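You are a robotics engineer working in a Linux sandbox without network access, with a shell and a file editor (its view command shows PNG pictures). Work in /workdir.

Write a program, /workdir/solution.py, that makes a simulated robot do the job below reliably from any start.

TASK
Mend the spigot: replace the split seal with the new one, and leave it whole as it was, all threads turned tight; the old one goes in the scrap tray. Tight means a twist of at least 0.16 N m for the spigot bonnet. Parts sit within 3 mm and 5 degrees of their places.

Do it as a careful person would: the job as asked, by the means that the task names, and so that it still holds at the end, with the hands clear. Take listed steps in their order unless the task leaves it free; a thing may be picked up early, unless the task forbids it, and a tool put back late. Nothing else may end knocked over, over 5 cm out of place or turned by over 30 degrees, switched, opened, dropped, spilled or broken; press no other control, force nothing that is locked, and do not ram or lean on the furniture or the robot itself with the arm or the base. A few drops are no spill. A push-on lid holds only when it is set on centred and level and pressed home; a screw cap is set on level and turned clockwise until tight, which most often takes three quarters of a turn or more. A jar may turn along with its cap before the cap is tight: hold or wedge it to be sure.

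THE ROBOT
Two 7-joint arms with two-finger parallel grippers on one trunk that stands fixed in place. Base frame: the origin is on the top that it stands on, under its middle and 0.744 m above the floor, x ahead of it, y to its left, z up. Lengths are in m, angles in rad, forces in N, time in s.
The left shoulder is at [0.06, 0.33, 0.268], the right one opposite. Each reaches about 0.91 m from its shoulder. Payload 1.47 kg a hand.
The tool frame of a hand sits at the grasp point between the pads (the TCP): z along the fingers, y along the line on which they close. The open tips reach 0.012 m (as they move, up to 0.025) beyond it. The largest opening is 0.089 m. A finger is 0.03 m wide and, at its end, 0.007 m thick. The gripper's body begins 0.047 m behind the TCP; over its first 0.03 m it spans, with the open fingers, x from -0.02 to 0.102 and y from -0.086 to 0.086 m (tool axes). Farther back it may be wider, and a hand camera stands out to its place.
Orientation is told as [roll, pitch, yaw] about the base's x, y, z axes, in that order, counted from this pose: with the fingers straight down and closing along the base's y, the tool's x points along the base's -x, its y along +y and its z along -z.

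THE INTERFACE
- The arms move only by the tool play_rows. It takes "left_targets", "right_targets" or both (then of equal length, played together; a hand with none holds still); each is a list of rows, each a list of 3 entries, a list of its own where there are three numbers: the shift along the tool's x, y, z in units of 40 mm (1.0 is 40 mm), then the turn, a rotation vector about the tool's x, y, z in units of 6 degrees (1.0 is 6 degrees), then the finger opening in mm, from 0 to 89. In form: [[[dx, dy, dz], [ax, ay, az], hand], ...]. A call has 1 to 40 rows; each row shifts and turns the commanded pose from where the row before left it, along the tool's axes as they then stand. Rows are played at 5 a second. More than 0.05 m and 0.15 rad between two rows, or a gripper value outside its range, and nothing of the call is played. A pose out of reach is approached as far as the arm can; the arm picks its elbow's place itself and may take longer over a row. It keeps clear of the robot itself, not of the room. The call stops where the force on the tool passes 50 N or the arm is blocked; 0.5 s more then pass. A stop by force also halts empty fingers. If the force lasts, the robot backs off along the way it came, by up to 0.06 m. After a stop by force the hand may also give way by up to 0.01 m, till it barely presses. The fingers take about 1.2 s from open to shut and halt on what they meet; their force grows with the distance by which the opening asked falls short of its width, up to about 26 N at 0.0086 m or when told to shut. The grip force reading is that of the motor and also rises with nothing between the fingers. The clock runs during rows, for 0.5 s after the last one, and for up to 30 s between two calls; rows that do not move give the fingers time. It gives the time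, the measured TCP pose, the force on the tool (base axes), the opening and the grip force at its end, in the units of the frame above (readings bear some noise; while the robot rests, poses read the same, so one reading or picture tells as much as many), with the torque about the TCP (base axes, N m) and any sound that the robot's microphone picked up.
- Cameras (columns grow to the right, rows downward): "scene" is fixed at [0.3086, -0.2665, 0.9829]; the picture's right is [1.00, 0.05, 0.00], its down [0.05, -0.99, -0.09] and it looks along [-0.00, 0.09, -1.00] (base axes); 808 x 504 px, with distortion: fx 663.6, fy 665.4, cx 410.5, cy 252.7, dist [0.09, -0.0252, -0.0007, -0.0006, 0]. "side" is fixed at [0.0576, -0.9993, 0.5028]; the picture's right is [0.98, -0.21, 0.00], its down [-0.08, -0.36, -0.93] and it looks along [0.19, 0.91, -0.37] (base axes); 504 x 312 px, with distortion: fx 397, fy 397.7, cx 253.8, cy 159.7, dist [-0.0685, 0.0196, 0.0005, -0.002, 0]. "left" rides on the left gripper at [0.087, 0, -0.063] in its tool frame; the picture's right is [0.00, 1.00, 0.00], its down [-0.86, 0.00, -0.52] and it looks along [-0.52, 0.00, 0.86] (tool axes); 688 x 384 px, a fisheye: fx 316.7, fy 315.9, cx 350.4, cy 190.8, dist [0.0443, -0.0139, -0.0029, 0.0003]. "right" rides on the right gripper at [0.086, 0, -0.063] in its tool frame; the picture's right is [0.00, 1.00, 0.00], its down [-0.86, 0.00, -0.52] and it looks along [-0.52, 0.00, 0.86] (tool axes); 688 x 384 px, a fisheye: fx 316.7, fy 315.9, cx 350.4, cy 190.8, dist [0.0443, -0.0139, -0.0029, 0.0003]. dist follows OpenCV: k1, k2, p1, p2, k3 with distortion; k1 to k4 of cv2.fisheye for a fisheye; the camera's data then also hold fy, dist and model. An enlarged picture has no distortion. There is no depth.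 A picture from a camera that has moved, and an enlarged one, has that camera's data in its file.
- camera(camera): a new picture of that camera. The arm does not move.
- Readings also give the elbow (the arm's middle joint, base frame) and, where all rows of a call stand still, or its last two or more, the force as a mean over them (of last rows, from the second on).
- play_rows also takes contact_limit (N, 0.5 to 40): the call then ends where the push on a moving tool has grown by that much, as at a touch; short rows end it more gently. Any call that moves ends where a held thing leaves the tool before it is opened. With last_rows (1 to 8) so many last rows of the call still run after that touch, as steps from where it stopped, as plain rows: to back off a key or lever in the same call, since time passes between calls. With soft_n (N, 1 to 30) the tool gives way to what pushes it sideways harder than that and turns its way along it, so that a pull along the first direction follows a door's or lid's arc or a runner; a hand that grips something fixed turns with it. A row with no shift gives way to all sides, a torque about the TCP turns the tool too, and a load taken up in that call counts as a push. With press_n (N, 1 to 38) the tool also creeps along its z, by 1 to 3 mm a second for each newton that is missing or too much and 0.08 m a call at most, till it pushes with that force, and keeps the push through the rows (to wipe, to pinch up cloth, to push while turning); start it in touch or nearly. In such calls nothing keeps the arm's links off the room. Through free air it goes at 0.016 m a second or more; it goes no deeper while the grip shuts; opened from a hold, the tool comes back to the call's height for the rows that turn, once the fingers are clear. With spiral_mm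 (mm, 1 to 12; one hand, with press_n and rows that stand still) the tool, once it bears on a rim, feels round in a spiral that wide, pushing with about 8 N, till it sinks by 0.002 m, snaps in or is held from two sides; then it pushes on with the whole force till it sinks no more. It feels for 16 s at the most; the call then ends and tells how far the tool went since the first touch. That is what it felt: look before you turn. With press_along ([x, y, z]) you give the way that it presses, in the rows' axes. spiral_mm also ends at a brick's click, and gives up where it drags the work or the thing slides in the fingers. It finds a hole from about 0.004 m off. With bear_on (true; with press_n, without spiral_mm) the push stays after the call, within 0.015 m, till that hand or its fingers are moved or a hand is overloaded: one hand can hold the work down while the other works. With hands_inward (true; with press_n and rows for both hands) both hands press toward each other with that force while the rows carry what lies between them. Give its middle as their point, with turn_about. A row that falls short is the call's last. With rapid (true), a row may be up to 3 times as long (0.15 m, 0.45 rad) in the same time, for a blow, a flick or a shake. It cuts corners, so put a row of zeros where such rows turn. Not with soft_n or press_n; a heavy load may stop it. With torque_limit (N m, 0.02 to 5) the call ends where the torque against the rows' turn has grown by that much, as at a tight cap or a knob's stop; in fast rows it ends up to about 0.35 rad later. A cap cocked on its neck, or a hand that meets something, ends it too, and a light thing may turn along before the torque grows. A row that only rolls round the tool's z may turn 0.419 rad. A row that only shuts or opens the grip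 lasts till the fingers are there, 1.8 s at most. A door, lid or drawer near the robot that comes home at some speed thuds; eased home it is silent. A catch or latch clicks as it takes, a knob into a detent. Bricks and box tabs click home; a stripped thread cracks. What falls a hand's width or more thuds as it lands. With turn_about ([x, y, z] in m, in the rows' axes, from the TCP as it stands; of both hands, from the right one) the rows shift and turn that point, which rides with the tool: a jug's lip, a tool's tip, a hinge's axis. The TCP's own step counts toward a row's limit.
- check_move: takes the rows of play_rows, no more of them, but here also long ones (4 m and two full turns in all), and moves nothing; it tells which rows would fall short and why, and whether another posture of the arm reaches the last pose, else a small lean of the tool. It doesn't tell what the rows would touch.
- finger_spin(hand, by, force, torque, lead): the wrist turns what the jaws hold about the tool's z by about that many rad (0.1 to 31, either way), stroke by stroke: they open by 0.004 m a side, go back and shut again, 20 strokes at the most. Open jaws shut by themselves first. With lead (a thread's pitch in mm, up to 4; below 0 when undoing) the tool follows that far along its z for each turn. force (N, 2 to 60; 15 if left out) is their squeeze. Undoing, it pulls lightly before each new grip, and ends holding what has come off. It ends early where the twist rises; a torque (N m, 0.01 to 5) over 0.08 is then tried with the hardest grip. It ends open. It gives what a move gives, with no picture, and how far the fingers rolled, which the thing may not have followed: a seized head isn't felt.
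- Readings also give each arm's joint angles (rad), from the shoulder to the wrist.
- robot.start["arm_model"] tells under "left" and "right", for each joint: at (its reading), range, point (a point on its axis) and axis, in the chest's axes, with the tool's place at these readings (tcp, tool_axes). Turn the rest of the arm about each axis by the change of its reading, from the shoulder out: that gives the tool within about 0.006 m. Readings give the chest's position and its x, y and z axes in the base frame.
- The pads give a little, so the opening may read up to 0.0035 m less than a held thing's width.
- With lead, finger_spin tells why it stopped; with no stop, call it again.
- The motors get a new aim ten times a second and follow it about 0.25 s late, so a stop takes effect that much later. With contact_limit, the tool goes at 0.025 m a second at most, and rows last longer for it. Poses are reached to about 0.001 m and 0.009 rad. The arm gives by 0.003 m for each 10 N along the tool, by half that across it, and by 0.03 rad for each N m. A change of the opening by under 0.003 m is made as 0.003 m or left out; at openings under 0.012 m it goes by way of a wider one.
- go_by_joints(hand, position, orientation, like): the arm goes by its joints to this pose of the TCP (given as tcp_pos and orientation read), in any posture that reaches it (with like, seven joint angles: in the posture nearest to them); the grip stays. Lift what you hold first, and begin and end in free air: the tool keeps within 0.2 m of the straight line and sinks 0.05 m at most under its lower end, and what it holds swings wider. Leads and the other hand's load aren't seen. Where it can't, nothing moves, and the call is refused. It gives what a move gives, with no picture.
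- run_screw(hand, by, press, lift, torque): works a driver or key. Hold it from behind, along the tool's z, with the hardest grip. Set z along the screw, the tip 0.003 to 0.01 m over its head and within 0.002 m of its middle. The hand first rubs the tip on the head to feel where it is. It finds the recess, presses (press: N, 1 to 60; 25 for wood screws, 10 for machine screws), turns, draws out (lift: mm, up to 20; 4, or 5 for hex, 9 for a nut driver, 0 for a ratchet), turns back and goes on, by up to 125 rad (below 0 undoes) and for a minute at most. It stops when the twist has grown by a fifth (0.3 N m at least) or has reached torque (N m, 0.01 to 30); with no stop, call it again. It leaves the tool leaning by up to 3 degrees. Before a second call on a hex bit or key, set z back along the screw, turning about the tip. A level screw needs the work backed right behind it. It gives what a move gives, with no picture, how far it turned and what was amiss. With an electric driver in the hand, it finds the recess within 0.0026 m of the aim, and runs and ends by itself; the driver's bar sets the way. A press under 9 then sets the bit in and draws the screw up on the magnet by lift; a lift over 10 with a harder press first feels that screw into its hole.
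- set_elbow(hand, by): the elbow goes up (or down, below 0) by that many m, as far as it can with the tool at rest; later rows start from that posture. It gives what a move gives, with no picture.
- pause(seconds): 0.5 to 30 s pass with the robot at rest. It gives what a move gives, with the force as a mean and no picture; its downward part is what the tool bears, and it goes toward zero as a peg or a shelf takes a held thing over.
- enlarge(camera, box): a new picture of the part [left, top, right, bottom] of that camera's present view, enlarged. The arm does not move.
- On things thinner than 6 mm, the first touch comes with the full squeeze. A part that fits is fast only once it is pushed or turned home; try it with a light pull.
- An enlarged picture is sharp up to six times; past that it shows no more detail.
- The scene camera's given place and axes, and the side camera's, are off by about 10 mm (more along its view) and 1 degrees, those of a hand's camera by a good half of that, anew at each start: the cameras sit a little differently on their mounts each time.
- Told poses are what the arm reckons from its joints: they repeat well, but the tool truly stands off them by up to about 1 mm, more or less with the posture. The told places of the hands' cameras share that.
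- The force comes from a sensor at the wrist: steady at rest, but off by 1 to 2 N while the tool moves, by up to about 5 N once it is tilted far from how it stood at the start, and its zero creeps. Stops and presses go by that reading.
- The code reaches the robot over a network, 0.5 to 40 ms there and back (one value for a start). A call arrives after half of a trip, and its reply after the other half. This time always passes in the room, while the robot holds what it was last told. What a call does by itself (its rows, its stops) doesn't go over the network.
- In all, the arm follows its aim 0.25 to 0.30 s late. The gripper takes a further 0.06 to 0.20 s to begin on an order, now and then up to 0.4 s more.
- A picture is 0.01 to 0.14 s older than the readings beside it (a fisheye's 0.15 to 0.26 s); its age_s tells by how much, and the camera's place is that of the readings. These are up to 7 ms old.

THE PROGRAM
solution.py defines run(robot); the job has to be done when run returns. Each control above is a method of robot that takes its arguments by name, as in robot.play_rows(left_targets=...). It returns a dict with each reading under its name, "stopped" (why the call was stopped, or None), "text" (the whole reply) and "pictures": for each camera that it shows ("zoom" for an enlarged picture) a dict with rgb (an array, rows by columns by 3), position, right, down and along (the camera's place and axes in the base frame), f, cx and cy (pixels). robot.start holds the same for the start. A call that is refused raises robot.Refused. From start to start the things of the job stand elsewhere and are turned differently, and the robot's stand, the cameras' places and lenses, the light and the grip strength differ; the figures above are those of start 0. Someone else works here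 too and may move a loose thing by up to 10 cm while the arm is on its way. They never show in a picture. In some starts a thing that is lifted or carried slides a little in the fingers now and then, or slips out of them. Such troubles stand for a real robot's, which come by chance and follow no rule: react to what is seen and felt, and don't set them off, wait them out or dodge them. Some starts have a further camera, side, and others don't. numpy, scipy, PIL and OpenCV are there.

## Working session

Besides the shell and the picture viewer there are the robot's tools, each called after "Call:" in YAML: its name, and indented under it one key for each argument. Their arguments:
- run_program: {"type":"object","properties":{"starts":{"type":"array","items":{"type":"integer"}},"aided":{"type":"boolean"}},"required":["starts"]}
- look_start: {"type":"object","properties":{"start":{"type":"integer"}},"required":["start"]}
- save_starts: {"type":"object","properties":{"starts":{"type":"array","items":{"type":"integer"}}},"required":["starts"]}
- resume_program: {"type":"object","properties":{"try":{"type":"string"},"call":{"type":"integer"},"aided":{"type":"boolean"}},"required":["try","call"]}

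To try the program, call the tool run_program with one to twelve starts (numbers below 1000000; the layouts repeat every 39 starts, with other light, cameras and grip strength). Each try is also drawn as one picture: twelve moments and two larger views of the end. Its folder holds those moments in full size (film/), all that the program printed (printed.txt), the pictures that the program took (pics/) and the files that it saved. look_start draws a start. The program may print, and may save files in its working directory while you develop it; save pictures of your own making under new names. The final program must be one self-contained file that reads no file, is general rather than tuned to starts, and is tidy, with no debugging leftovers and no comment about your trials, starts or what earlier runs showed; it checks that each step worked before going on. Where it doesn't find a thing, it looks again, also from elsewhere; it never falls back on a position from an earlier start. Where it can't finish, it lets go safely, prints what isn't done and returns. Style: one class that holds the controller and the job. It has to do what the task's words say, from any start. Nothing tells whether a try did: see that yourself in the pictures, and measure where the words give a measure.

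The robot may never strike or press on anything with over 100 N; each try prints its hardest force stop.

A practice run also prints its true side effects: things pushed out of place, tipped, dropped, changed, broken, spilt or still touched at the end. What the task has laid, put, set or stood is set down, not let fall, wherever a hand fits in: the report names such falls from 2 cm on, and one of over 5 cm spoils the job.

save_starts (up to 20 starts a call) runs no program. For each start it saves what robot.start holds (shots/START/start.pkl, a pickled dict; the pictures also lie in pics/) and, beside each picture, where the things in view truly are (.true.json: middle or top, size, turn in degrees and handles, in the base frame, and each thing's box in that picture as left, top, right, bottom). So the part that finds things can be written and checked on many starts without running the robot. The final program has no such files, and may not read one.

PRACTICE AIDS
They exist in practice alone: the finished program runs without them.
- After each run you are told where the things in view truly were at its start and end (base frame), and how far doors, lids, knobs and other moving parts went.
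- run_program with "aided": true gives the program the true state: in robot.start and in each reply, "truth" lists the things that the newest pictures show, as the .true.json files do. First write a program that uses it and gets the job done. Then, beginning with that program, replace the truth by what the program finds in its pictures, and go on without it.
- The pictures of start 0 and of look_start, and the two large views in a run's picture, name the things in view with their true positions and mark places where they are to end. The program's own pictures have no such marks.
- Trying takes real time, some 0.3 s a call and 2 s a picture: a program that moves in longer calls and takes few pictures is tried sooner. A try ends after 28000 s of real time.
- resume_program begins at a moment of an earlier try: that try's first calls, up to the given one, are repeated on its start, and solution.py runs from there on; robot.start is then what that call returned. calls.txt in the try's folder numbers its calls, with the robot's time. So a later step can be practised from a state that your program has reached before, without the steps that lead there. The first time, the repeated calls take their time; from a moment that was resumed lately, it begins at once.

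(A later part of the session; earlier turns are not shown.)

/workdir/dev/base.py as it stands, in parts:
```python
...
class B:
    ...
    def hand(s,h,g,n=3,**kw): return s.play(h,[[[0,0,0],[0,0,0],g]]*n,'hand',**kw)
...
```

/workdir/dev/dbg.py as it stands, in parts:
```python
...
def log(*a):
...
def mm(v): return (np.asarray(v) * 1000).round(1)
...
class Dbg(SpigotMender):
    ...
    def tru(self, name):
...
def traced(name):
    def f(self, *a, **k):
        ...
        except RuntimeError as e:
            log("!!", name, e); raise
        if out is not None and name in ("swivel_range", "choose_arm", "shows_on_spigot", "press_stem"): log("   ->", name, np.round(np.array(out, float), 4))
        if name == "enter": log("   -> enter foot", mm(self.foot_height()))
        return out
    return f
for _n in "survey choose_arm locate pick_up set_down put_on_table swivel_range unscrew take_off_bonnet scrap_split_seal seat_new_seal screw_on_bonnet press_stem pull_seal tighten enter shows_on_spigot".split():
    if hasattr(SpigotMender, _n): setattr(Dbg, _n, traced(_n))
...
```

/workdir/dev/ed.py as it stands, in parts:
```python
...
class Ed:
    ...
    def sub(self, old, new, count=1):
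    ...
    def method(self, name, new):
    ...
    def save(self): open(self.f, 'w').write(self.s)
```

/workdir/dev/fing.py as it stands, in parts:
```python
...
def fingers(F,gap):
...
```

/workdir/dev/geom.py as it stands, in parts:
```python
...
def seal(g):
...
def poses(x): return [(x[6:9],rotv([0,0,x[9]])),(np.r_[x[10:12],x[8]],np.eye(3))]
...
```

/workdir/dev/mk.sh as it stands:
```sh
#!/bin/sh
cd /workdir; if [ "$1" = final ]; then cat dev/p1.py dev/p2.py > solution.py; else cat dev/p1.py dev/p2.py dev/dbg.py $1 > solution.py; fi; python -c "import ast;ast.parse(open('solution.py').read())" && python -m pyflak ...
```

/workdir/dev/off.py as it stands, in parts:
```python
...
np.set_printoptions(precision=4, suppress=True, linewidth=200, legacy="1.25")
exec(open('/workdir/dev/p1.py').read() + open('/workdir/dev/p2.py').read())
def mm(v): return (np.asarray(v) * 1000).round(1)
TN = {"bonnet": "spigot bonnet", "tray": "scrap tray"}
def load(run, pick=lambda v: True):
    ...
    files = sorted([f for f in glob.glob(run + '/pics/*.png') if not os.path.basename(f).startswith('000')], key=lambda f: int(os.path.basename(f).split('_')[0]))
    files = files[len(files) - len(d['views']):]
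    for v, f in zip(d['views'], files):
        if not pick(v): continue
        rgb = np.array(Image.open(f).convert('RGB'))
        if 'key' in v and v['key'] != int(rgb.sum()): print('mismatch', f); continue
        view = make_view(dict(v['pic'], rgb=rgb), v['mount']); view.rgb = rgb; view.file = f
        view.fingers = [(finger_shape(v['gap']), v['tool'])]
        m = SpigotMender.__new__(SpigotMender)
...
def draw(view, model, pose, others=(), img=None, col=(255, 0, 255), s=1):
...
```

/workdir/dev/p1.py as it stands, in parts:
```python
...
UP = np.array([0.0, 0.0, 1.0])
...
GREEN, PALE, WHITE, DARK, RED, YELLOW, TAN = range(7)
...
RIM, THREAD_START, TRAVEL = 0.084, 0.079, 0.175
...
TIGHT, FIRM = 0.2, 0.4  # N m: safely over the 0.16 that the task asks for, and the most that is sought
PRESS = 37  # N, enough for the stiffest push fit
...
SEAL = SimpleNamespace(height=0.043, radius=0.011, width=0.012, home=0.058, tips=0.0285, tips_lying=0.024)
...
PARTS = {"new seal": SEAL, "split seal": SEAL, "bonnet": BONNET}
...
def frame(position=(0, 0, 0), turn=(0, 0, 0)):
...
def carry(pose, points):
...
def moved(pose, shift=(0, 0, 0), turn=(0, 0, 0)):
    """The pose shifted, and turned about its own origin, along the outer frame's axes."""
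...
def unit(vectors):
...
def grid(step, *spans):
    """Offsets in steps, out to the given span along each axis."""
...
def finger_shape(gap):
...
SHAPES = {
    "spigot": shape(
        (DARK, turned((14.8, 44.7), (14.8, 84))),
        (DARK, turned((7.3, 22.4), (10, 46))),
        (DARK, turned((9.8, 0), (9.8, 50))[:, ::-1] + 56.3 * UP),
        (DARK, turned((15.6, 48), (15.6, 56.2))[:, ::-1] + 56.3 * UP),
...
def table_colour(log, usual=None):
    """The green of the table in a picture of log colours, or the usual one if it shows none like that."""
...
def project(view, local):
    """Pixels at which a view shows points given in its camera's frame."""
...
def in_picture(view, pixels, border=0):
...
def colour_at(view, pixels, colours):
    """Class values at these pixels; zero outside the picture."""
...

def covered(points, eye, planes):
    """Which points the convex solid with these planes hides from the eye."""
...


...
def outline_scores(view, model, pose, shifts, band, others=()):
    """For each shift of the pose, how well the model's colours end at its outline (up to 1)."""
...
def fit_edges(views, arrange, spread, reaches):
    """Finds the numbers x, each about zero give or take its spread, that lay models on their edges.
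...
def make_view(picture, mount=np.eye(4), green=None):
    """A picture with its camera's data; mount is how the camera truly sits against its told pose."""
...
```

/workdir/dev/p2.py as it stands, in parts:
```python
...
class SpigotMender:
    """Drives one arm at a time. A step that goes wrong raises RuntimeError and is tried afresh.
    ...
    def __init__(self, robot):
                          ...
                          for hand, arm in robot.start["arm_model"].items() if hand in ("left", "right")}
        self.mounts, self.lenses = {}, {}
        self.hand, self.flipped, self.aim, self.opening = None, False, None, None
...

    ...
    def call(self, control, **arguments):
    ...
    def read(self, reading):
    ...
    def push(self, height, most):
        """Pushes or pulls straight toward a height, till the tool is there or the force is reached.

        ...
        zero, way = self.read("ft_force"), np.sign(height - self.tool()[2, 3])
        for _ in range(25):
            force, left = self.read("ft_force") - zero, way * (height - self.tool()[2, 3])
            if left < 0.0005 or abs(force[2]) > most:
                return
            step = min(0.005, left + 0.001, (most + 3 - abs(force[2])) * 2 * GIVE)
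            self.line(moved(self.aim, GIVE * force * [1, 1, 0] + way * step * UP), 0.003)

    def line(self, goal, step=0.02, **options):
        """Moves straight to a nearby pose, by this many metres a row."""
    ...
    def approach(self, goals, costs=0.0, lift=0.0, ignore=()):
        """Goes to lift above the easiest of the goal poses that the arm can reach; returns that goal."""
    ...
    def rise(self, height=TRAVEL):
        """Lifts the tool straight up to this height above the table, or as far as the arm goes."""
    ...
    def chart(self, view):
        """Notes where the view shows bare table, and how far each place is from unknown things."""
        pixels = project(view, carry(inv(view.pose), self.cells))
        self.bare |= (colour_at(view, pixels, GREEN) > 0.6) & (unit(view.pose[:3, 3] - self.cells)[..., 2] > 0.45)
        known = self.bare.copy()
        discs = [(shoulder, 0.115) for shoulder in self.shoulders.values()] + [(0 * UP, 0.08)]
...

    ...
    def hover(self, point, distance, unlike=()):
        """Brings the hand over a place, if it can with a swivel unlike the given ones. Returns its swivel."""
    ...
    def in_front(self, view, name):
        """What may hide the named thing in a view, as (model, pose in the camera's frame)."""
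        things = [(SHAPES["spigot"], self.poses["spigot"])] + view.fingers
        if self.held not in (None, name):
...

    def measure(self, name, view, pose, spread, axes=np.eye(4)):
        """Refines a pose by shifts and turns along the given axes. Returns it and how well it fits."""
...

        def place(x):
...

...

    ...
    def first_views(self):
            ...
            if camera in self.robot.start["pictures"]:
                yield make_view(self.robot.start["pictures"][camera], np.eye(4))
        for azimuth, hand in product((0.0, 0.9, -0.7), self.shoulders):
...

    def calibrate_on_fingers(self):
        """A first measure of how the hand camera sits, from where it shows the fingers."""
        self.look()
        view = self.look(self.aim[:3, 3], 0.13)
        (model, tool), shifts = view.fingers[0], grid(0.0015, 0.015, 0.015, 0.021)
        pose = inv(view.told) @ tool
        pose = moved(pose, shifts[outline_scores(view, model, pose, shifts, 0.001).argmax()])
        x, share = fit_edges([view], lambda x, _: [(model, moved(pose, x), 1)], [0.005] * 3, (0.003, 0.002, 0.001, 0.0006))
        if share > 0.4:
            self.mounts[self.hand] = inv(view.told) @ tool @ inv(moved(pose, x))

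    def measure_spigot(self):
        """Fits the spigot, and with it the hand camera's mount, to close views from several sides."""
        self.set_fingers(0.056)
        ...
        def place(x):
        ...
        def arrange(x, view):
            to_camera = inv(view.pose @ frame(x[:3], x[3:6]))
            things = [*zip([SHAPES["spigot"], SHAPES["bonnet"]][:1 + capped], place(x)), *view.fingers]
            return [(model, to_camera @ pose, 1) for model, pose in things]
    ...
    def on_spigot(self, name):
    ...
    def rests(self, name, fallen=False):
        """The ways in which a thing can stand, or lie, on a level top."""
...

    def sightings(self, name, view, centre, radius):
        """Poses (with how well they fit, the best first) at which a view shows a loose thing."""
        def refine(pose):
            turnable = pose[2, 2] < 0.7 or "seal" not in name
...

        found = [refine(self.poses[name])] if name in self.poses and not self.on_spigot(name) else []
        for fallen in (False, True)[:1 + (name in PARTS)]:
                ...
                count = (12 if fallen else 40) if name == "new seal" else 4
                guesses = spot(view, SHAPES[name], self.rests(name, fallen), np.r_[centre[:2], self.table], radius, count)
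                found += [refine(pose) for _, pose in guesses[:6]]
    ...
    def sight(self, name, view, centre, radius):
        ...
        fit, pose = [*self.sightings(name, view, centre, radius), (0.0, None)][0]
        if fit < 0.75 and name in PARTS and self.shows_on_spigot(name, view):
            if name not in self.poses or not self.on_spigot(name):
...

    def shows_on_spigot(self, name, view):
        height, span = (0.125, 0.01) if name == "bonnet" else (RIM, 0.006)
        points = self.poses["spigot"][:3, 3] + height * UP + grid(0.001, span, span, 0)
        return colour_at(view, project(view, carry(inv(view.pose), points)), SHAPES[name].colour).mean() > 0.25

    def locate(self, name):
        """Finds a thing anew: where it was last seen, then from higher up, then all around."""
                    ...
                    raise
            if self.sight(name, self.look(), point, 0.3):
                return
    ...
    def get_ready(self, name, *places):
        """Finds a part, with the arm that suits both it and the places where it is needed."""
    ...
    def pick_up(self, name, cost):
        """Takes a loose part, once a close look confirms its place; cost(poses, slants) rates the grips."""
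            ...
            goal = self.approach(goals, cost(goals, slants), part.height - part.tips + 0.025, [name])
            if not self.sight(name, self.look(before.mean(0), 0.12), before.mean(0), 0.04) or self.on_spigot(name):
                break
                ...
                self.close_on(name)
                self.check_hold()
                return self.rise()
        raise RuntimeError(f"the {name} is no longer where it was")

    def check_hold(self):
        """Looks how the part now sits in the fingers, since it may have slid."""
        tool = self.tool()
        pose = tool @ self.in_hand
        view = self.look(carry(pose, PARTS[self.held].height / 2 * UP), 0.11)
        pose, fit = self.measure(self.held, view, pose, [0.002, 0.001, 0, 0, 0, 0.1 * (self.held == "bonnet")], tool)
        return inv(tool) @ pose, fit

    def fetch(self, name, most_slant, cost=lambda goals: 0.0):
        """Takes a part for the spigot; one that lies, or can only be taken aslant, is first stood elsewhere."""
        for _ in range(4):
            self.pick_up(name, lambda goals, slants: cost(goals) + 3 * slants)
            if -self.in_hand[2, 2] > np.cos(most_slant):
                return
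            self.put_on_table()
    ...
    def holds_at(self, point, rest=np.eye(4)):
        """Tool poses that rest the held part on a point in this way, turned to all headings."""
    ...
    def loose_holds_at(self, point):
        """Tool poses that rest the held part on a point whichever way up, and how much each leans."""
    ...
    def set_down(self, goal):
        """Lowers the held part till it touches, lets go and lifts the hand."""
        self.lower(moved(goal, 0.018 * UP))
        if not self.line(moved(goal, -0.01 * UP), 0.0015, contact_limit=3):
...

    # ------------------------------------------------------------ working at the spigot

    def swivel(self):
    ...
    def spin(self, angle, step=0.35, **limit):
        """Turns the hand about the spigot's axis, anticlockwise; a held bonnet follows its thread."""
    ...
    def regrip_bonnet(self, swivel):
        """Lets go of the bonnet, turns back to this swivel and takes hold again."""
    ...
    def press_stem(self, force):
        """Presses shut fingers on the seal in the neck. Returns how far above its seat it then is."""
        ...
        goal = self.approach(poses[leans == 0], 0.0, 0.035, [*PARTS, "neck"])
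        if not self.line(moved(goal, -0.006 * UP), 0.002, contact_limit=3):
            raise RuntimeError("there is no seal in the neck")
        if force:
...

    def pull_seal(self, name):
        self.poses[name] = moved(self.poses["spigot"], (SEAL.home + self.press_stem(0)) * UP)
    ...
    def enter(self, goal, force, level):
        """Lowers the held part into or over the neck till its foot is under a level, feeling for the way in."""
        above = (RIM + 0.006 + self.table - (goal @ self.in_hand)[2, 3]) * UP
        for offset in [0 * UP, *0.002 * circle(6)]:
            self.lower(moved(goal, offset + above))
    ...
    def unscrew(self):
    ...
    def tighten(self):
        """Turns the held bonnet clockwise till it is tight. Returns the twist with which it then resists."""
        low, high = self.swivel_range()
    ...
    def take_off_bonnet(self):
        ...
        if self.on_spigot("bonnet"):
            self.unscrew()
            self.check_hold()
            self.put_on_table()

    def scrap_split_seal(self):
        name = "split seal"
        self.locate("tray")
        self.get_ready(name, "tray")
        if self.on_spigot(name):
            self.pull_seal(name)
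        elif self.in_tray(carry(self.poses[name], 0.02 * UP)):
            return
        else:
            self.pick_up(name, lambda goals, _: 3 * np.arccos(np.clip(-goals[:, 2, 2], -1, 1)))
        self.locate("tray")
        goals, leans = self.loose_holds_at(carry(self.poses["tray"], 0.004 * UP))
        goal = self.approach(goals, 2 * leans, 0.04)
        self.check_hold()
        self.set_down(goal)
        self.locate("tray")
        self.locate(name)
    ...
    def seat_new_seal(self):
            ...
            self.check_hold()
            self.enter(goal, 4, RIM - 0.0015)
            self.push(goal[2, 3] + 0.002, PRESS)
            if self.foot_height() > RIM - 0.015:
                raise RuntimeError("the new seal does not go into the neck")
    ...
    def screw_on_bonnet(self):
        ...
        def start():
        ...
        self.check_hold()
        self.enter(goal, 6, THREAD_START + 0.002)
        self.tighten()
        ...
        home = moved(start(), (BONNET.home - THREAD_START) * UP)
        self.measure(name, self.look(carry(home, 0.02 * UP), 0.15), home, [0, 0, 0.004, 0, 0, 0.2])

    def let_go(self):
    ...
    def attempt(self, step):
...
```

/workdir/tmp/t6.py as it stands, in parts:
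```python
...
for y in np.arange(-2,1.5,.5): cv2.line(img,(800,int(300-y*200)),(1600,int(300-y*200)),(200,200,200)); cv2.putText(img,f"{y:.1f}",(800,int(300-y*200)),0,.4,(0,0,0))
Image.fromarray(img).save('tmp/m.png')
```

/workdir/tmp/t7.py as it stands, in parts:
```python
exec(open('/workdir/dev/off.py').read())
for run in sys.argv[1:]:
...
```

```bash
cd /workdir && cat > tmp/e.py <<'E'
import sys; sys.path.insert(0,'dev')
from ed import Ed
e=Ed('dev/p2.py')
e.method('look', '''
    def look(self, point=None, width=0.0):
        """A new view from the working hand; enlarged to a width about a point, if given."""
        mount = self.mounts.get(self.hand, np.eye(4))
        if point is None:
            view = self.lens = make_view(self.call("camera", camera=self.hand)["pictures"][self.hand], mount)
            view.on_tool = inv(self.tool()) @ view.pose
            self.chart(view)
        else:
            local = carry(inv(self.tool() @ self.lens.on_tool), point)
            half = np.clip(0.5 * width * self.lens.focal[0] / norm(local), 70, self.lens.size[1] / 2)
            middle = np.clip(project(self.lens, local), half, self.lens.size - half)
            box = np.r_[middle - half, middle + half].round().astype(int).tolist()
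            picture = self.call("enlarge", camera=self.hand, box=box)["pictures"]["zoom"]
            view = make_view(picture, mount, self.lens.green)
        view.fingers = finger_shape(self.read("finger_gap")), self.tool()
        return view
''')
e.sub('self.mounts, self.lenses = {}, {}', 'self.mounts, self.lens = {}, None')
e.sub('things = [(SHAPES["spigot"], self.poses["spigot"])] + view.fingers', 'things = [(SHAPES["spigot"], self.poses["spigot"]), view.fingers]')
e.sub('place(x)), *view.fingers]', 'place(x)), view.fingers]')
e.sub('yield make_view(self.robot.start["pictures"][camera], np.eye(4))', 'yield make_view(self.robot.start["pictures"][camera])')
e.sub('["pictures"][camera], np.eye(4))', '["pictures"][camera])')
e.method('calibrate_on_fingers', '''
    def calibrate_on_fingers(self):
        """A first measure of how the hand camera sits, from where it shows the fingers."""
        self.look()
        view = self.look(self.aim[:3, 3], 0.13)
        (model, tool), shifts = view.fingers, grid(0.0015, 0.018, 0.018, 0.027)
        pose = inv(view.told) @ tool
        pose = moved(pose, shifts[outline_scores(view, model, pose, shifts, 0.001).argmax()])
        x, share = fit_edges([view], lambda x, _: [(model, moved(pose, x), 1)], [0.005] * 3,
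                             (0.003, 0.002, 0.001, 0.0006))
        if share > 0.22:
            self.mounts[self.hand] = inv(view.told) @ tool @ inv(moved(pose, x))
''')
e.method('sight', '''
    def confirm(self, name, pose):
        """Notes the thing's pose if an enlarged picture shows it about there. Returns whether it does."""
        model = SHAPES[name]
        mark = carry(pose, model.mark)
        view = self.look(mark, 0.1 + model.mark_size)
        fit, pose = self.sightings(name, view, mark, 0.03 + model.mark_size / 2, [pose])[0]
        if fit > 0.48:
            self.poses[name] = pose
        return fit > 0.48

    def sight(self, name, centre):
        """Looks for a thing around a place, from where the hand is. Returns whether it was found."""
        view, last = self.look(), self.poses.get(name)
        fitted = last is not None and self.on_spigot(name)
        if fitted and self.shows_on_spigot(name, view):
            return True
        tried = []
        for fit, pose in self.sightings(name, view, centre, 0.3, [] if fitted or last is None else [last]):
            mark = carry(pose, SHAPES[name].mark)
            if fit > 0.4 and len(tried) < 3 and all(norm(mark - other) > 0.02 for other in tried):
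                tried.append(mark)
                if self.confirm(name, pose):
                    return True
        dropped_there = last is not None and norm((last - self.poses["spigot"])[:2, 3]) < 0.03
        if dropped_there and self.shows_on_spigot(name, view):
            self.poses[name] = moved(self.poses["spigot"], PARTS[name].home * UP)
            return True
        return False
''')
e.sub('''def sightings(self, name, view, centre, radius):''', '''def sightings(self, name, view, centre, radius, expected):''')
e.sub('''found = [refine(self.poses[name])] if name in self.poses and not self.on_spigot(name) else []''', '''found = [refine(pose) for pose in expected]
        centre = np.r_[centre[:2], self.table]''')
e.sub('''self.rests(name, fallen), np.r_[centre[:2], self.table], radius, count)''', '''self.rests(name, fallen), centre, radius, count)''')
e.sub('if self.sight(name, self.look(), point, 0.3):', 'if self.sight(name, point):')
e.sub('''            if not self.sight(name, self.look(before.mean(0), 0.12), before.mean(0), 0.04) or self.on_spigot(name):''', '''            if not self.confirm(name, self.poses[name]):''')
e.sub('''                self.check_hold()
                return self.rise()''', '''                return self.rise()''')
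e.method('shows_on_spigot', '''
    def shows_on_spigot(self, name, view):
        height, span = (0.125, 0.01) if name == "bonnet" else (RIM, 0.006)
        points = self.poses["spigot"][:3, 3] + height * UP + grid(0.001, span, span, 0)
        return colour_of(view, points, SHAPES[name].colour).mean() > 0.25
''')
e.method('check_hold', '''
    def check_hold(self):
        """Looks whether the part has slid down in the fingers, and allows for it. Returns how far."""
        tool = self.tool()
        pose = tool @ self.in_hand
        view = self.look(carry(pose, PARTS[self.held].height / 2 * UP), 0.11)
        fits = [self.measure(self.held, view, moved(pose, -slide * UP), [0.0001, 0.001, 0.003, 0, 0, 0], tool)
                for slide in (0, 0.003, 0.006, 0.009, 0.012)]
        seen, fit = max(fits, key=lambda pair: pair[1])
        slide = pose[2, 3] - seen[2, 3]
        slide *= slide > 0.0018 and fit > 0.25
        self.in_hand = inv(tool) @ moved(pose, -slide * UP)
        return slide
''')
e.sub('''        """Lowers the held part till it touches, lets go and lifts the hand."""
''', '''        """Lowers the held part till it touches, lets go and lifts the hand."""
''')
e.sub('''        """Lowers the held part into or over the neck till its foot is under a level, feeling for the way in."""
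''', '''        """Lowers the held part into or over the neck till its foot is under a level, feeling for the way in."""
        goal = moved(goal, self.check_hold() * UP)
''')
e.sub('''            self.unscrew()
            self.check_hold()
''', '''            self.unscrew()
''')
e.sub('''            self.check_hold()
            self.enter(goal, 4, RIM - 0.0015)
            self.push(goal[2, 3] + 0.002, PRESS)
''', '''            self.enter(goal, 4, RIM - 0.0015)
            self.push(self.holds_at(seat)[0, 2, 3] + 0.002, PRESS)
''')
e.sub('''        self.check_hold()
        self.enter(goal, 6''', '''        self.enter(goal, 6''')
e.method('scrap_split_seal', '''
    def scrap_split_seal(self):
        name = "split seal"
        self.poses.setdefault(name, moved(self.poses["spigot"], SEAL.home * UP))
        self.locate("tray")
        if self.on_spigot(name) or not self.shows_in_tray():
            self.get_ready(name, "tray")
            if self.on_spigot(name):
                self.pull_seal(name)
            else:
                self.pick_up(name, lambda goals, _: 3 * np.arccos(np.clip(-goals[:, 2, 2], -1, 1)))
            self.put_in_tray()
            self.locate("tray")
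            if not self.shows_in_tray():
                raise RuntimeError("the split seal is not in the tray")
''')
e.sub('''    def locate(self, name):''', '''    def shows_in_tray(self):
        """Whether the hand camera shows the split seal's colour inside the tray."""
        points = carry(self.poses["tray"], grid(0.001, 0.04, 0.05, 0) + 0.015 * UP)
        return colour_of(self.look(), points, TAN).mean() > 0.02

    def locate(self, name):''')
e.sub('''    # ------------------------------------------------------------ working at the spigot
''', '''    def put_in_tray(self):
        for _ in range(4):
            self.locate("tray")
            tray = self.poses["tray"]
            goals, leans = self.loose_holds_at(carry(tray, 0.004 * UP))
            goal = self.approach(goals, 2 * leans, 0.06)
            if self.confirm("tray", tray) and norm((self.poses["tray"] - tray)[:3, 3]) < 0.01:
                return self.set_down(goal)
        raise RuntimeError("the tray is no longer where it was")

    # ------------------------------------------------------------ working at the spigot
''')
e.sub('''        pixels = project(view, carry(inv(view.pose), self.cells))
        self.bare |= (colour_at(view, pixels, GREEN) > 0.6) & (unit(view.pose[:3, 3] - self.cells)[..., 2] > 0.45)
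''', '''        steep = unit(view.pose[:3, 3] - self.cells)[..., 2] > 0.45
        self.bare |= steep & (colour_of(view, self.cells, GREEN) > 0.6)
''')
e.sub('''        if not self.line(moved(goal, -0.006 * UP), 0.002, contact_limit=3):
            raise''', '''        if not self.line(moved(goal, -0.008 * UP), 0.002, contact_limit=3):
            raise''')
e.sub('''        """Turns the held bonnet clockwise till it is tight. Returns the twist with which it then resists."""''', '''        """Turns the held bonnet clockwise: briskly while it is loose, then in small steps till it is tight."""''')
e.sub('''        for _ in range(25):
            if self.swivel() < low:
                self.regrip_bonnet(min(high, low + 1.0))
            self.spin(-0.035)
            if self.read("torque")[2] - zero > TIGHT:
                return
        raise''', '''        twists = []
        for _ in range(30):
            if self.swivel() < low:
                self.regrip_bonnet(min(high, low + 1.0))
            self.spin(-0.03)
            twists.append(self.read("torque")[2] - zero)
            if twists[-1] > FIRM or np.sum(np.array(twists) > TIGHT) > 10:
                return
        raise''')
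e.sub('''        self.measure(name, self.look(carry(home, 0.02 * UP), 0.15), home, [0, 0, 0.004, 0, 0, 0.2])
''', '''        seen, fit = self.measure(name, self.look(carry(home, 0.02 * UP), 0.15), home, [0, 0, 0.004, 0, 0, 0.2])
        if fit < 0.4 or seen[2, 3] > home[2, 3] + 0.003:
            raise RuntimeError("the bonnet does not sit as it did before")
''')
e.save()
e=Ed('dev/p1.py')
e.sub('''def covered(points''', '''def colour_of(view, points, colour):
    """Class values that a view shows at these points of the room."""
    return colour_at(view, project(view, carry(inv(view.pose), points)), colour)


def covered(points''')
e.save()
e=Ed('dev/dbg.py')
e.sub('''    def sightings(self, name, view, centre, radius):
        t0 = time.time(); f = super().sightings(name, view, centre, radius)
        self.views[-1].setdefault("asks", []).append((name, np.array(centre), radius))''','''    def sightings(self, name, view, centre, radius, expected):
        t0 = time.time(); f = super().sightings(name, view, centre, radius, expected)
        self.views[-1].setdefault("asks", []).append((name, np.array(centre), radius, expected))''')
i=e.s.index('    def check_hold'); j=e.s.index('    def measure(self')
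e.s=e.s[:i]+'''    def check_hold(self):
        before, name = self.in_hand, self.held
        slide = super().check_hold(); t = self.tru(name); mid = PARTS[name].height / 2 * UP
        self.views[-1]["hold"] = True
        log(f"   #{self.n} hold {name} slide", mm(slide), *(("TRUE-shift", mm(carry(inv(self.tool()), t["centre"]) - carry(before, mid)), "tilt", t["tilt"]) if t else ()))
        return slide
'''+e.s[j:]
e.sub('enter shows_on_spigot"', 'enter shows_on_spigot shows_in_tray put_in_tray"').sub('"shows_on_spigot", "press_stem")', '"shows_on_spigot", "shows_in_tray", "press_stem")')
e.save()
e=Ed('dev/off.py')
e.sub("view.fingers = [(finger_shape(v['gap']), v['tool'])]", "view.fingers = (finger_shape(v['gap']), v['tool'])")
e.sub('''    files = files[len(files) - len(d['views']):]
    for v, f in zip(d['views'], files):
        if not pick(v): continue
        rgb = np.array(Image.open(f).convert('RGB'))
        if 'key' in v and v['key'] != int(rgb.sum()): print('mismatch', f); continue
        view = make_view(dict(v['pic'], rgb=rgb), v['mount']); view.rgb = rgb; view.file = f''', '''    cache = 'tmp/keys_' + os.path.basename(run) + '.pkl'
    if not os.path.exists(cache):
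        keys = {}
        for f in files:
            rgb = np.array(Image.open(f).convert('RGB')); keys[int(rgb.sum())] = f, table_colour(np.log(rgb.astype(np.float32) + 6))
        pickle.dump(keys, open(cache, 'wb'))
    keys = pickle.load(open(cache, 'rb')); green = None
    for v in d['views']:
        if v.get('key') not in keys: continue
        f, g = keys[v['key']]
        if v['pic'].get('model'): green = g
        if not pick(v): continue
        rgb = np.array(Image.open(f).convert('RGB'))
        view = make_view(dict(v['pic'], rgb=rgb), v['mount'], green); view.rgb = rgb; view.file = f''')
e.save()
E
python tmp/e.py && cat > tmp/t8.py <<'E'
exec(open('/workdir/dev/off.py').read())
for run in sys.argv[1:]:
    for m, view, v in load(run, lambda v: v.get('hold') and v['held']!='split seal'):
        name=v['held']; t=v['truth'].get(TN.get(name,name)); mid=PARTS[name].height/2*UP
        if not t or t['tilt']>20: continue
        out=[]
        for fake in (0,0.003,0.008):
            m.in_hand=inv(v['tool'])@moved(v['tool']@v['in_hand'], fake*UP); rec=[]
            def measure(*a, f=SpigotMender.measure): o=f(m,*a); rec.append(o[1]); return o
            m.measure=measure
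            out+=[mm(m.check_hold()), round(max(rec),2)]
        print(run[5:], v['n'], name, 'true', mm(carry(v['tool']@v['in_hand'],mid)[2]-t['centre'][2]), out)
E
python tmp/t8.py runs/019* runs/02*
```

```text
019_start0 59 bonnet true -0.0 [-0.0, 0.81, 2.5, 0.81, 7.6, 0.81]
019_start0 146 new seal true -0.3 [-0.0, 0.65, 2.4, 0.65, 7.4, 0.63]
019_start0 151 new seal true -0.3 [-0.0, 0.32, 0.0, 0.34, 6.5, 0.35]
019_start0 194 new seal true -0.3 [-0.0, 0.27, 2.7, 0.27, 7.5, 0.29]
019_start0 199 new seal true -0.7 [-0.0, 0.16, 0.0, 0.16, 0.0, 0.17]
019_start0 242 new seal true -0.3 [-0.0, 0.32, 2.5, 0.32, 6.6, 0.34]
019_start0 247 new seal true 0.4 [0.0, 0.2, 0.0, 0.2, 0.0, 0.19]
019_start0 290 new seal true -0.3 [-0.0, 0.33, 2.5, 0.33, 7.3, 0.33]
019_start0 295 new seal true 0.3 [0.0, 0.22, 0.0, 0.22, 0.0, 0.23]
019_start0 338 new seal true -0.3 [-0.0, 0.33, 2.3, 0.33, 7.4, 0.36]
019_start0 343 new seal true -0.3 [-0.0, 0.23, 0.0, 0.23, 0.0, 0.24]
020_start17 63 bonnet true -1.2 [-0.0, 0.71, 2.3, 0.71, 7.3, 0.74]
020_start3 107 bonnet true 0.1 [0.0, 0.63, 3.2, 0.63, 8.2, 0.62]
020_start3 216 new seal true -0.8 [-0.0, 0.59, 2.3, 0.59, 7.2, 0.57]
020_start3 221 new seal true -0.2 [0.0, 0.55, 3.1, 0.55, 7.7, 0.6]
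020_start3 280 bonnet true 2.5 [-0.0, 0.9, 2.8, 0.92, 7.8, 0.92]
020_start3 285 bonnet true 2.4 [-0.0, 0.92, 2.4, 0.92, 7.4, 0.92]
020_start33 58 bonnet true 1.1 [0.0, 0.82, 3.3, 0.85, 8.2, 0.85]
020_start33 123 new seal true -0.3 [0.0, 0.52, 3.4, 0.52, 8.6, 0.53]
020_start33 128 new seal true 0.7 [0.0, 0.65, 3.4, 0.65, 8.4, 0.65]
020_start33 166 bonnet true 0.2 [-0.0, 0.72, 2.7, 0.73, 7.7, 0.75]
020_start33 171 bonnet true -0.2 [-0.0, 0.79, 2.8, 0.81, 7.8, 0.82]
020_start8 167 bonnet true -0.5 [-0.0, 0.88, 2.8, 0.88, 7.8, 0.89]
020_start8 231 new seal true -0.0 [-0.0, 0.6, 2.8, 0.6, 8.0, 0.56]
020_start8 238 new seal true 2.6 [2.4, 0.47, 5.4, 0.47, 10.3, 0.44]
020_start8 306 bonnet true -0.5 [-0.0, 0.8, 1.9, 0.85, 7.0, 0.84]
020_start8 311 bonnet true -0.2 [-0.0, 0.89, 1.9, 0.89, 6.9, 0.9]
021_start16 195 bonnet true 0.9 [0.0, 0.68, 4.1, 0.68, 9.0, 0.68]
021_start16 255 new seal true -1.0 [-0.0, 0.58, 2.4, 0.58, 7.6, 0.54]
021_start16 260 new seal true -1.4 [-0.0, 0.2, 0.0, 0.2, 0.0, 0.22]
021_start16 301 bonnet true -1.5 [0.0, 0.61, 3.0, 0.61, 8.1, 0.62]
021_start16 306 bonnet true 3.8 [3.9, 0.65, 6.9, 0.65, 11.9, 0.64]
021_start16 351 bonnet true -1.4 [-0.0, 0.71, 2.6, 0.71, 7.7, 0.72]
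021_start16 356 bonnet true -1.4 [-0.0, 0.81, 2.4, 0.81, 7.4, 0.82]
021_start17 61 bonnet true -0.4 [-0.0, 0.74, 2.9, 0.74, 7.9, 0.74]
021_start17 123 new seal true -1.6 [-0.0, 0.45, 2.0, 0.46, 6.7, 0.44]
021_start17 128 new seal true -1.9 [-0.0, 0.55, 2.7, 0.55, 7.8, 0.56]
021_start17 173 bonnet true -1.0 [-0.0, 0.89, 2.4, 0.89, 7.4, 0.89]
021_start17 178 bonnet true -1.5 [-0.0, 0.89, 2.4, 0.89, 7.4, 0.9]
```

```bash
cd /workdir && cat > tmp/e.py <<'E'
import sys; sys.path.insert(0,'dev')
from ed import Ed
e=Ed('dev/p2.py')
e.sub('slide *= slide > 0.0018 and fit > 0.25', 'slide *= slide > 0.0015 and fit > 0.12')
e.sub('''    def pull_seal(self, name):''', '''    def feel_height(self):
        """Corrects all heights, and with them the hand camera's, by a touch on the seated split seal."""
        error = np.clip(self.press_stem(0), -0.004, 0.004)
        self.poses = {name: moved(pose, error * UP) for name, pose in self.poses.items()}
        self.poses["split seal"] = moved(self.poses["spigot"], SEAL.home * UP)
        self.table = self.cells[..., 2] = self.table + error
        self.mounts[self.hand] = self.mounts[self.hand] @ frame(-error * self.lens.on_tool[2, :3])

    def pull_seal(self, name):''')
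e.sub('''        self.poses.setdefault(name, moved(self.poses["spigot"], SEAL.home * UP))
''', '''        if name not in self.poses:
            self.feel_height()
''')
e.save()
E
python tmp/e.py; cat > dev/h_zoom.py <<'E'

def _run(self):
    if not self.attempt(self.survey): return
    self.locate("tray")
    sp = self.poses["spigot"][:3, 3]; tr = self.poses["tray"][:3, 3]
    rng = np.random.default_rng(int(1000 * sp[0]) % 1000)
    for point, h in ((tr, 0.3), (2 * tr - sp, 0.26), (self.poses["new seal"][:3, 3], 0.3)):
        try: self.hover(point, h, [rng.uniform(-2, 2)])
        except RuntimeError: continue
        view = self.look()
        todo = []
        for name in ("new seal", "split seal"):
            tried = []
            for fit, pose in self.sightings(name, view, point, 0.3, []):
                mark = carry(pose, SHAPES[name].mark)
                if fit > 0.38 and len(tried) < 2 and all(norm(mark - o) > 0.02 for o in tried):
                    tried.append(mark); todo.append((name, pose))
        keep = dict(self.poses)
        for name, pose in todo:
            self.confirm(name, pose); self.poses = dict(keep)
Dbg.run = _run
E
dev/mk.sh dev/h_zoom.py
```

```text
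1407 solution.py
```

Call:
run_program:
  starts: [1,2,4,5,6,7]
  aided: true

```text
start 1: the program ran to its end; ended at 52 s after 45 calls; force stops 0; side effects: none; picture: runs/022_start1/film.png
truly, at the start (base frame, m): new seal middle [0.574, -0.661, 0.021], turned 75.0 degrees; spigot bonnet middle [0.456, -0.573, 0.103], turned -60.0 degrees; scrap tray top [0.334, -0.513, 0.004], turned 130.0 degrees; syrup server middle [0.335, -0.065, 0.05], turned -60.0 degrees; pump plunger middle [0.476, -0.128, 0.052], turned -60.0 degrees; pump cylinder middle [0.34, 0.087, 0.051], turned -60.0 degrees; scrap tray middle [0.334, -0.513, 0.011], turned -50.0 degrees; leaflet middle [0.585, 0.079, 0.133], turned -60.0 degrees; collar nut middle [0.392, -0.183, 0.011], turned -60.0 degrees; valve ball middle [0.237, -0.145, 0.013], turned -60.0 degrees; valve ball middle [0.217, -0.111, 0.013], turned -60.0 degrees; pump head middle [0.315, -0.25, 0.015], turned 30.0 degrees; ball rest middle [0.227, -0.128, 0.004], turned -60.0 degrees; pump spring middle [0.293, 0.147, 0.022], turned -60.0 degrees; portion ring middle [0.458, -0.237, 0.007], turned -60.0 degrees; server lid middle [0.201, 0.047, 0.015], turned -60.0 degrees
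truly, at the end (base frame, m): new seal middle [0.574, -0.661, 0.021], turned 75.0 degrees; spigot bonnet middle [0.456, -0.573, 0.103], turned -60.0 degrees; scrap tray top [0.334, -0.513, 0.004], turned 130.0 degrees; leaflet middle [0.678, -0.427, 0.133], turned -69.0 degrees; scrap tray middle [0.334, -0.513, 0.011], turned -50.0 degrees; pump spring middle [0.293, 0.147, 0.022], turned -60.0 degrees; pump cylinder middle [0.34, 0.087, 0.051], turned -60.0 degrees; leaflet middle [0.585, 0.079, 0.133], turned -60.0 degrees

start 2: the program ran to its end; ended at 48 s after 47 calls; force stops 0; side effects: none; picture: runs/022_start2/film.png
truly, at the start (base frame, m): new seal middle [0.161, -0.214, 0.02], turned -161.0 degrees; spigot bonnet middle [0.244, -0.174, 0.102], turned -83.0 degrees; scrap tray top [0.186, -0.033, 0.002], turned 96.0 degrees; leaflet middle [0.459, -0.143, 0.131], turned -81.0 degrees; portion ring middle [0.379, 0.134, 0.005], turned -83.0 degrees; pump plunger middle [0.438, 0.226, 0.05], turned -83.0 degrees; collar nut middle [0.34, 0.21, 0.01], turned -83.0 degrees; scrap tray middle [0.186, -0.033, 0.009], turned -84.0 degrees
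truly, at the end (base frame, m): new seal middle [0.161, -0.214, 0.02], turned -161.0 degrees; spigot bonnet middle [0.244, -0.174, 0.102], turned -83.0 degrees; scrap tray top [0.186, -0.033, 0.002], turned 96.0 degrees; scrap tray middle [0.186, -0.033, 0.009], turned -84.0 degrees; leaflet middle [0.459, -0.143, 0.131], turned -81.0 degrees

start 4: the program ran to its end; ended at 52 s after 46 calls; force stops 0; side effects: none; picture: runs/022_start4/film.png
truly, at the start (base frame, m): new seal middle [0.27, -0.339, 0.022], turned -75.0 degrees; spigot bonnet middle [0.222, -0.247, 0.103], turned -90.0 degrees; scrap tray top [0.16, -0.128, 0.004], turned 128.0 degrees; leaflet middle [0.551, -0.23, 0.133], turned -94.0 degrees; portion ring middle [0.391, 0.044, 0.007], turned -90.0 degrees; pump plunger middle [0.46, 0.13, 0.052], turned -90.0 degrees; collar nut middle [0.36, 0.124, 0.012], turned -90.0 degrees; pump head middle [0.26, 0.104, 0.015], turned 0.0 degrees; scrap tray middle [0.16, -0.128, 0.011], turned -52.0 degrees; syrup server middle [0.369, 0.254, 0.05], turned -90.0 degrees
truly, at the end (base frame, m): new seal middle [0.27, -0.339, 0.022], turned -75.0 degrees; spigot bonnet middle [0.222, -0.247, 0.103], turned -90.0 degrees; scrap tray top [0.16, -0.128, 0.004], turned 128.0 degrees; scrap tray middle [0.16, -0.128, 0.011], turned -52.0 degrees; leaflet middle [0.551, -0.23, 0.133], turned -94.0 degrees

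start 5: the program ran to its end; ended at 70 s after 46 calls; force stops 0; side effects: none; picture: runs/022_start5/film.png
truly, at the start (base frame, m): new seal middle [0.177, -0.435, 0.012], turned -20.0 degrees; spigot bonnet middle [0.206, -0.263, 0.093], turned -96.0 degrees; scrap tray top [0.304, -0.104, -0.006], turned 112.0 degrees; pump plunger middle [0.482, 0.086, 0.042], turned -96.0 degrees; portion ring middle [0.404, 0.009, -0.003], turned -96.0 degrees; collar nut middle [0.382, 0.091, 0.002], turned -96.0 degrees; scrap tray middle [0.304, -0.104, 0.001], turned -68.0 degrees; pump head middle [0.28, 0.082, 0.005], turned -6.0 degrees; syrup server middle [0.405, 0.22, 0.04], turned -96.0 degrees; leaflet middle [0.571, -0.282, 0.123], turned -108.0 degrees; valve ball middle [0.278, 0.212, 0.003], turned -96.0 degrees; ball rest middle [0.28, 0.232, -0.006], turned -96.0 degrees; valve ball middle [0.282, 0.252, 0.003], turned -96.0 degrees; leaflet middle [0.692, 0.191, 0.123], turned -96.0 degrees
truly, at the end (base frame, m): new seal middle [0.177, -0.435, 0.012], turned -20.0 degrees; spigot bonnet middle [0.206, -0.263, 0.093], turned -96.0 degrees; scrap tray top [0.304, -0.104, -0.006], turned 112.0 degrees; scrap tray middle [0.304, -0.104, 0.001], turned -68.0 degrees; leaflet middle [0.571, -0.282, 0.123], turned -108.0 degrees

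start 6: the program ran to its end; ended at 54 s after 46 calls; force stops 0; side effects: none; picture: runs/022_start6/film.png
truly, at the start (base frame, m): new seal middle [0.333, -0.341, 0.014], turned 120.0 degrees; spigot bonnet middle [0.201, -0.242, 0.096], turned -86.0 degrees; scrap tray top [0.129, -0.114, -0.004], turned 126.0 degrees; leaflet middle [0.47, -0.203, 0.125], turned -92.0 degrees; portion ring middle [0.353, 0.058, -0.001], turned -86.0 degrees; pump plunger middle [0.417, 0.147, 0.044], turned -86.0 degrees; collar nut middle [0.318, 0.136, 0.004], turned -86.0 degrees; pump head middle [0.219, 0.11, 0.007], turned 4.0 degrees; scrap tray middle [0.129, -0.114, 0.003], turned -54.0 degrees
truly, at the end (base frame, m): new seal middle [0.333, -0.341, 0.014], turned 120.0 degrees; spigot bonnet middle [0.201, -0.242, 0.096], turned -86.0 degrees; scrap tray top [0.129, -0.114, -0.004], turned 126.0 degrees; leaflet middle [0.47, -0.203, 0.125], turned -92.0 degrees; scrap tray middle [0.129, -0.114, 0.003], turned -54.0 degrees

start 7: the program ran to its end; ended at 51 s after 44 calls; force stops 0; side effects: none; picture: runs/022_start7/film.png
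truly, at the start (base frame, m): new seal middle [0.174, -0.233, 0.018], turned 88.0 degrees; spigot bonnet middle [0.246, -0.176, 0.1], turned -85.0 degrees; scrap tray top [0.271, 0.014, 0.001], turned 88.0 degrees; leaflet middle [0.517, -0.128, 0.129], turned -97.0 degrees; scrap tray middle [0.271, 0.014, 0.008], turned -92.0 degrees
truly, at the end (base frame, m): new seal middle [0.174, -0.233, 0.018], turned 88.0 degrees; spigot bonnet middle [0.246, -0.176, 0.1], turned -85.0 degrees; scrap tray top [0.271, 0.014, 0.001], turned 88.0 degrees; scrap tray middle [0.271, 0.014, 0.008], turned -92.0 degrees; leaflet middle [0.517, -0.128, 0.129], turned -97.0 degrees
```

```bash
cd /workdir; grep -hE "SPIGOT|!!|  fit |Traceback" runs/022*/log.txt | cut -c1-150; cat > tmp/t4.py <<'E'
exec(open('/workdir/dev/off.py').read())
import time, collections
from multiprocessing import Pool
names = sys.argv[1].split(','); forget = 'F' in sys.argv[2]; runs = sys.argv[3:]
def one(run):
    out=[]
    for m, view, v in load(run, lambda v: any(a[0] in names for a in v.get('asks', [])) and ('Z' not in sys.argv[2] or not v['pic'].get('model'))):
        for name, centre, radius, *exp in v['asks']:
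            if name not in names: continue
            t = v['truth'].get(TN.get(name,name))
            exp = exp[0] if exp else [m.poses[name]] if name in m.poses and not m.on_spigot(name) else []
            t0=time.time(); f = m.sightings(name, view, centre, radius, [] if forget else exp); dt=time.time()-t0
            mid = (PARTS[name].height/2 if name in PARTS else 0.011)*UP
            ok = [t is not None and norm((carry(p,mid)-t['centre'])) < 0.007 and (p[2,2]>0.7)==(t['tilt']<45) for _,p in f]
            far = [t is None or norm((carry(p,mid)-t['centre'])) > 0.012 or (p[2,2]>0.7)!=(t['tilt']<45) for _,p in f]
            good = max([a for (a,_),o in zip(f,ok) if o], default=0); bad = max([a for (a,_),o in zip(f,far) if o], default=0)
            vis = t is not None and t['centre'][2] < m.table+0.05 and in_picture(view, project(view, carry(inv(view.pose), t['centre'])), 25) and norm((t['centre']-centre)[:2])<radius
            out.append((name, not view.model, os.path.basename(run).replace('start','')+f":{v['n']}:{name[0]}", bool(vis), round(good,2), round(bad,2), t and t['tilt'], round(dt,1)))
    return out
res = sum(Pool(2).map(one, runs), [])
for name, zoom in product(names, (False, True)):
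    r=[x for x in res if x[:2]==(name,zoom)]; g=np.array([x[4] for x in r if x[3]] or [9]); b=np.array([x[5] for x in r])
    if not r: continue
    print(name, 'ZOOM' if zoom else 'wide', len(g), len(b), 'good pct', np.percentile(g,[0,5,25,50]).round(2), 'bad pct', np.percentile(b,[50,90,100]).round(2), 'time', max(x[-1] for x in r))
    lo, hi = (0.6, 0.4) if zoom else (0.5, 9)
    print('   ', ' '.join(f"{x[2]}({x[4] if x[3] else '-'},{x[5]})" for x in r if (x[3] and (x[4]<lo or x[4]<x[5])) or x[5]>hi))
E
python tmp/t4.py "new seal,split seal,bonnet,tray" K runs/019_* runs/02*
```

```text
      fit [-0.6 -0.9  1.6] 0.55
      fit [ 0.1 -0.2  0.4 -0.1 -0.8  1.7 -2.1 -1.2  0.   1.6  3.2] 0.79
   SPIGOT [ 456.1 -572.7    0. ] ERR [0.1 0.3 1. ] yaw 90 truetilt 0 mount [ 0.7 -3.8 -4.2] right False
      fit [ 0.1 -0.2  0.4] 0.46
      fit [  0.3   0.1  -0.3   2.1  -3.7   1.5  -2.4   1.4  -1.3 -14.7 -10.7] 0.76
   SPIGOT [ 244.6 -174.5   -1.3] ERR [ 0.6 -0.5  0.7] yaw 89 truetilt 0 mount [-2.8  4.9 -2.2] left False
      fit [ 0.2 -0.4 -0.5] 0.54
      fit [ -1.1   0.3  -0.4   2.2  11.1  -0.7  -1.9   3.3   0.6  -0.2 -15.2] 0.79
   SPIGOT [ 222.5 -247.     0.6] ERR [0.5 0.  1.6] yaw 89 truetilt 0 mount [ 0.2 -0.8 -1.4] left False
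      fit [ 0.5 -0.7 -1.1] 0.65
      fit [ -0.    0.7  -0.2   4.1  -1.6  -1.9   0.1  -0.6 -10.   29.9   4. ] 0.77
   SPIGOT [ 205.5 -263.   -10. ] ERR [-0.5 -0.   1. ] yaw 90 truetilt 0 mount [-2.  -0.1  0.9] left False
      fit [ 0.5  0.3 -0.2] 0.52
      fit [  0.1   0.3  -0.6  -1.3  -2.1  -8.2   1.7  -2.5  -7.3  62.6 -11.2] 0.84
   SPIGOT [ 201.5 -242.2   -7.3] ERR [ 0.5 -0.2  0.7] yaw 89 truetilt 0 mount [-1.9 -3.   7.1] left False
      fit [0.7 0.4 0.3] 0.55
      fit [  0.4  -0.1  -0.   -0.2  -3.4   1.4  -0.6  -3.3  -3.6  85.7 -11.3] 0.79
   SPIGOT [ 245.6 -176.3   -3.6] ERR [-0.4 -0.3  0.4] yaw 89 truetilt 0 mount [2.7 5.5 5.6] left False
new seal wide 37 47 good pct [0.33 0.54 0.69 0.76] bad pct [0.49 0.68 0.96] time 1.7
    019_0:108:n(0.33,0.38) 019_0:283:n(0.69,0.71) 022_1:43:n(0.4,0.49)
new seal ZOOM 27 50 good pct [0.55 0.58 0.64 0.66] bad pct [0.3  0.51 0.72] time 0.9
    022_1:33:n(0.64,0.49) 022_2:33:n(0.55,0.33) 022_2:34:n(-,0.59) 022_2:40:n(-,0.51) 022_2:41:n(-,0.51) 022_4:33:n(0.66,0.42) 022_4:34:n(-,0.48) 022_4:39:n(-,0.59) 022_6:31:n(0.68,0.64) 022_6:38:n(-,0.72) 022_6:39:n(-,0.43) 022_6:44:n(0.59,0.21) 022_7:33:n(0.64,0.45) 022_7:43:n(0.58,0.22)
split seal wide 12 39 good pct [0.73 0.75 0.83 0.86] bad pct [0.39 0.56 0.82] time 0.6
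    
split seal ZOOM 3 23 good pct [0.6  0.6  0.62 0.64] bad pct [0.23 0.27 0.38] time 0.7
    
bonnet wide 13 20 good pct [0.82 0.84 0.92 0.94] bad pct [0.   0.44 0.51] time 2.1
    
bonnet ZOOM 6 6 good pct [0.86 0.88 0.94 0.96] bad pct [0. 0. 0.] time 0.0
    
tray wide 36 36 good pct [0.6  0.63 0.76 0.88] bad pct [0.02 0.5  0.55] time 0.2
    
tray ZOOM 6 6 good pct [0.79 0.8  0.85 0.88] bad pct [0.   0.36 0.41] time 0.1
    022_6:27:t(0.86,0.41)
```

```bash
cd /workdir && cat > tmp/t5.py <<'E'
exec(open('/workdir/dev/off.py').read())
ims=[]; W=int(os.environ.get('W',300)); C=1500//W
for spec in sys.argv[1:]:
    run, n, name = spec.split(':'); n=int(n); name={'n':'new seal','s':'split seal','b':'bonnet','t':'tray'}[name]
    for m, view, v in load('runs/'+run.replace('_','_start'), lambda v: v['n']==n):
        t = v['truth'].get(TN.get(name,name))
        _, centre, radius, *exp = [a for a in v['asks'] if a[0]==name][0]
        exp = exp[0] if exp else [m.poses[name]] if name in m.poses and not m.on_spigot(name) else []
        f = m.sightings(name, view, centre, radius, exp); print(spec, [(round(a,2), mm(p[:3,3])) for a,p in f[:1]], t and (t['centre'], t['tilt']))
        pose = f[0][1] if f else frame(t['centre'])
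        mid = carry(pose, 0.02*UP) if 'TRUE' not in os.environ else np.array(t['centre'])
        size = (0.2 if name=='tray' else 0.07)*view.focal[0]/norm(mid-view.pose[:3,3]); s = W/size
        c = (project(view, carry(inv(view.pose), mid))*s).astype(int)
        img = draw(view, SHAPES[name], pose, m.in_front(view,name), s=s)
        img = np.pad(img, ((500,500),(500,500),(0,0)))[c[1]+500-W//2:c[1]+500+W//2, c[0]+500-W//2:c[0]+500+W//2].copy()
        cv2.putText(img, f"{spec} {f[0][0] if f else 0:.2f}", (4,14), 0, 0.5, (255,0,0)); ims.append(img)
while len(ims)%C and len(ims)>C: ims.append(0*ims[0])
Image.fromarray(np.vstack([np.hstack(ims[i:i+C]) for i in range(0,len(ims),C)])).save('tmp/m.png')
E
python tmp/t5.py 022_2:33:n 022_6:44:n 022_7:43:n 022_6:31:n 022_4:33:n 022_2:34:n 022_2:40:n 022_4:39:n 022_6:38:n 022_4:34:n
```

```text
022_2:33:n [(0.55, array([ 161.2, -215.1,   -1.3]))] ([0.161, -0.214, 0.02], 0)
022_6:44:n [(0.59, array([ 332.8, -340.6,   -7.3]))] ([0.333, -0.341, 0.014], 0)
022_7:43:n [(0.58, array([ 173.4, -233.2,   -3.6]))] ([0.174, -0.233, 0.018], 0)
022_6:31:n [(0.68, array([ 332. , -340.1,   -7.3]))] ([0.333, -0.341, 0.014], 0)
022_4:33:n [(0.66, array([ 268.5, -339.7,    0.6]))] ([0.27, -0.339, 0.022], 0)
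022_2:34:n [(0.59, array([ 291.2, -219.7,    8.2]))] ([0.161, -0.214, 0.02], 0)
022_2:40:n [(0.51, array([ 255.1, -113.9,    8.2]))] ([0.161, -0.214, 0.02], 0)
022_4:39:n [(0.59, array([ 265. , -331.7,   10.1]))] ([0.27, -0.339, 0.022], 0)
022_6:38:n [(0.74, array([ 331.9, -339.8,   -7.3]))] ([0.333, -0.341, 0.014], 0)
022_4:34:n [(0.48, array([ 260.7, -298.2,   10.1]))] ([0.27, -0.339, 0.022], 0)
```

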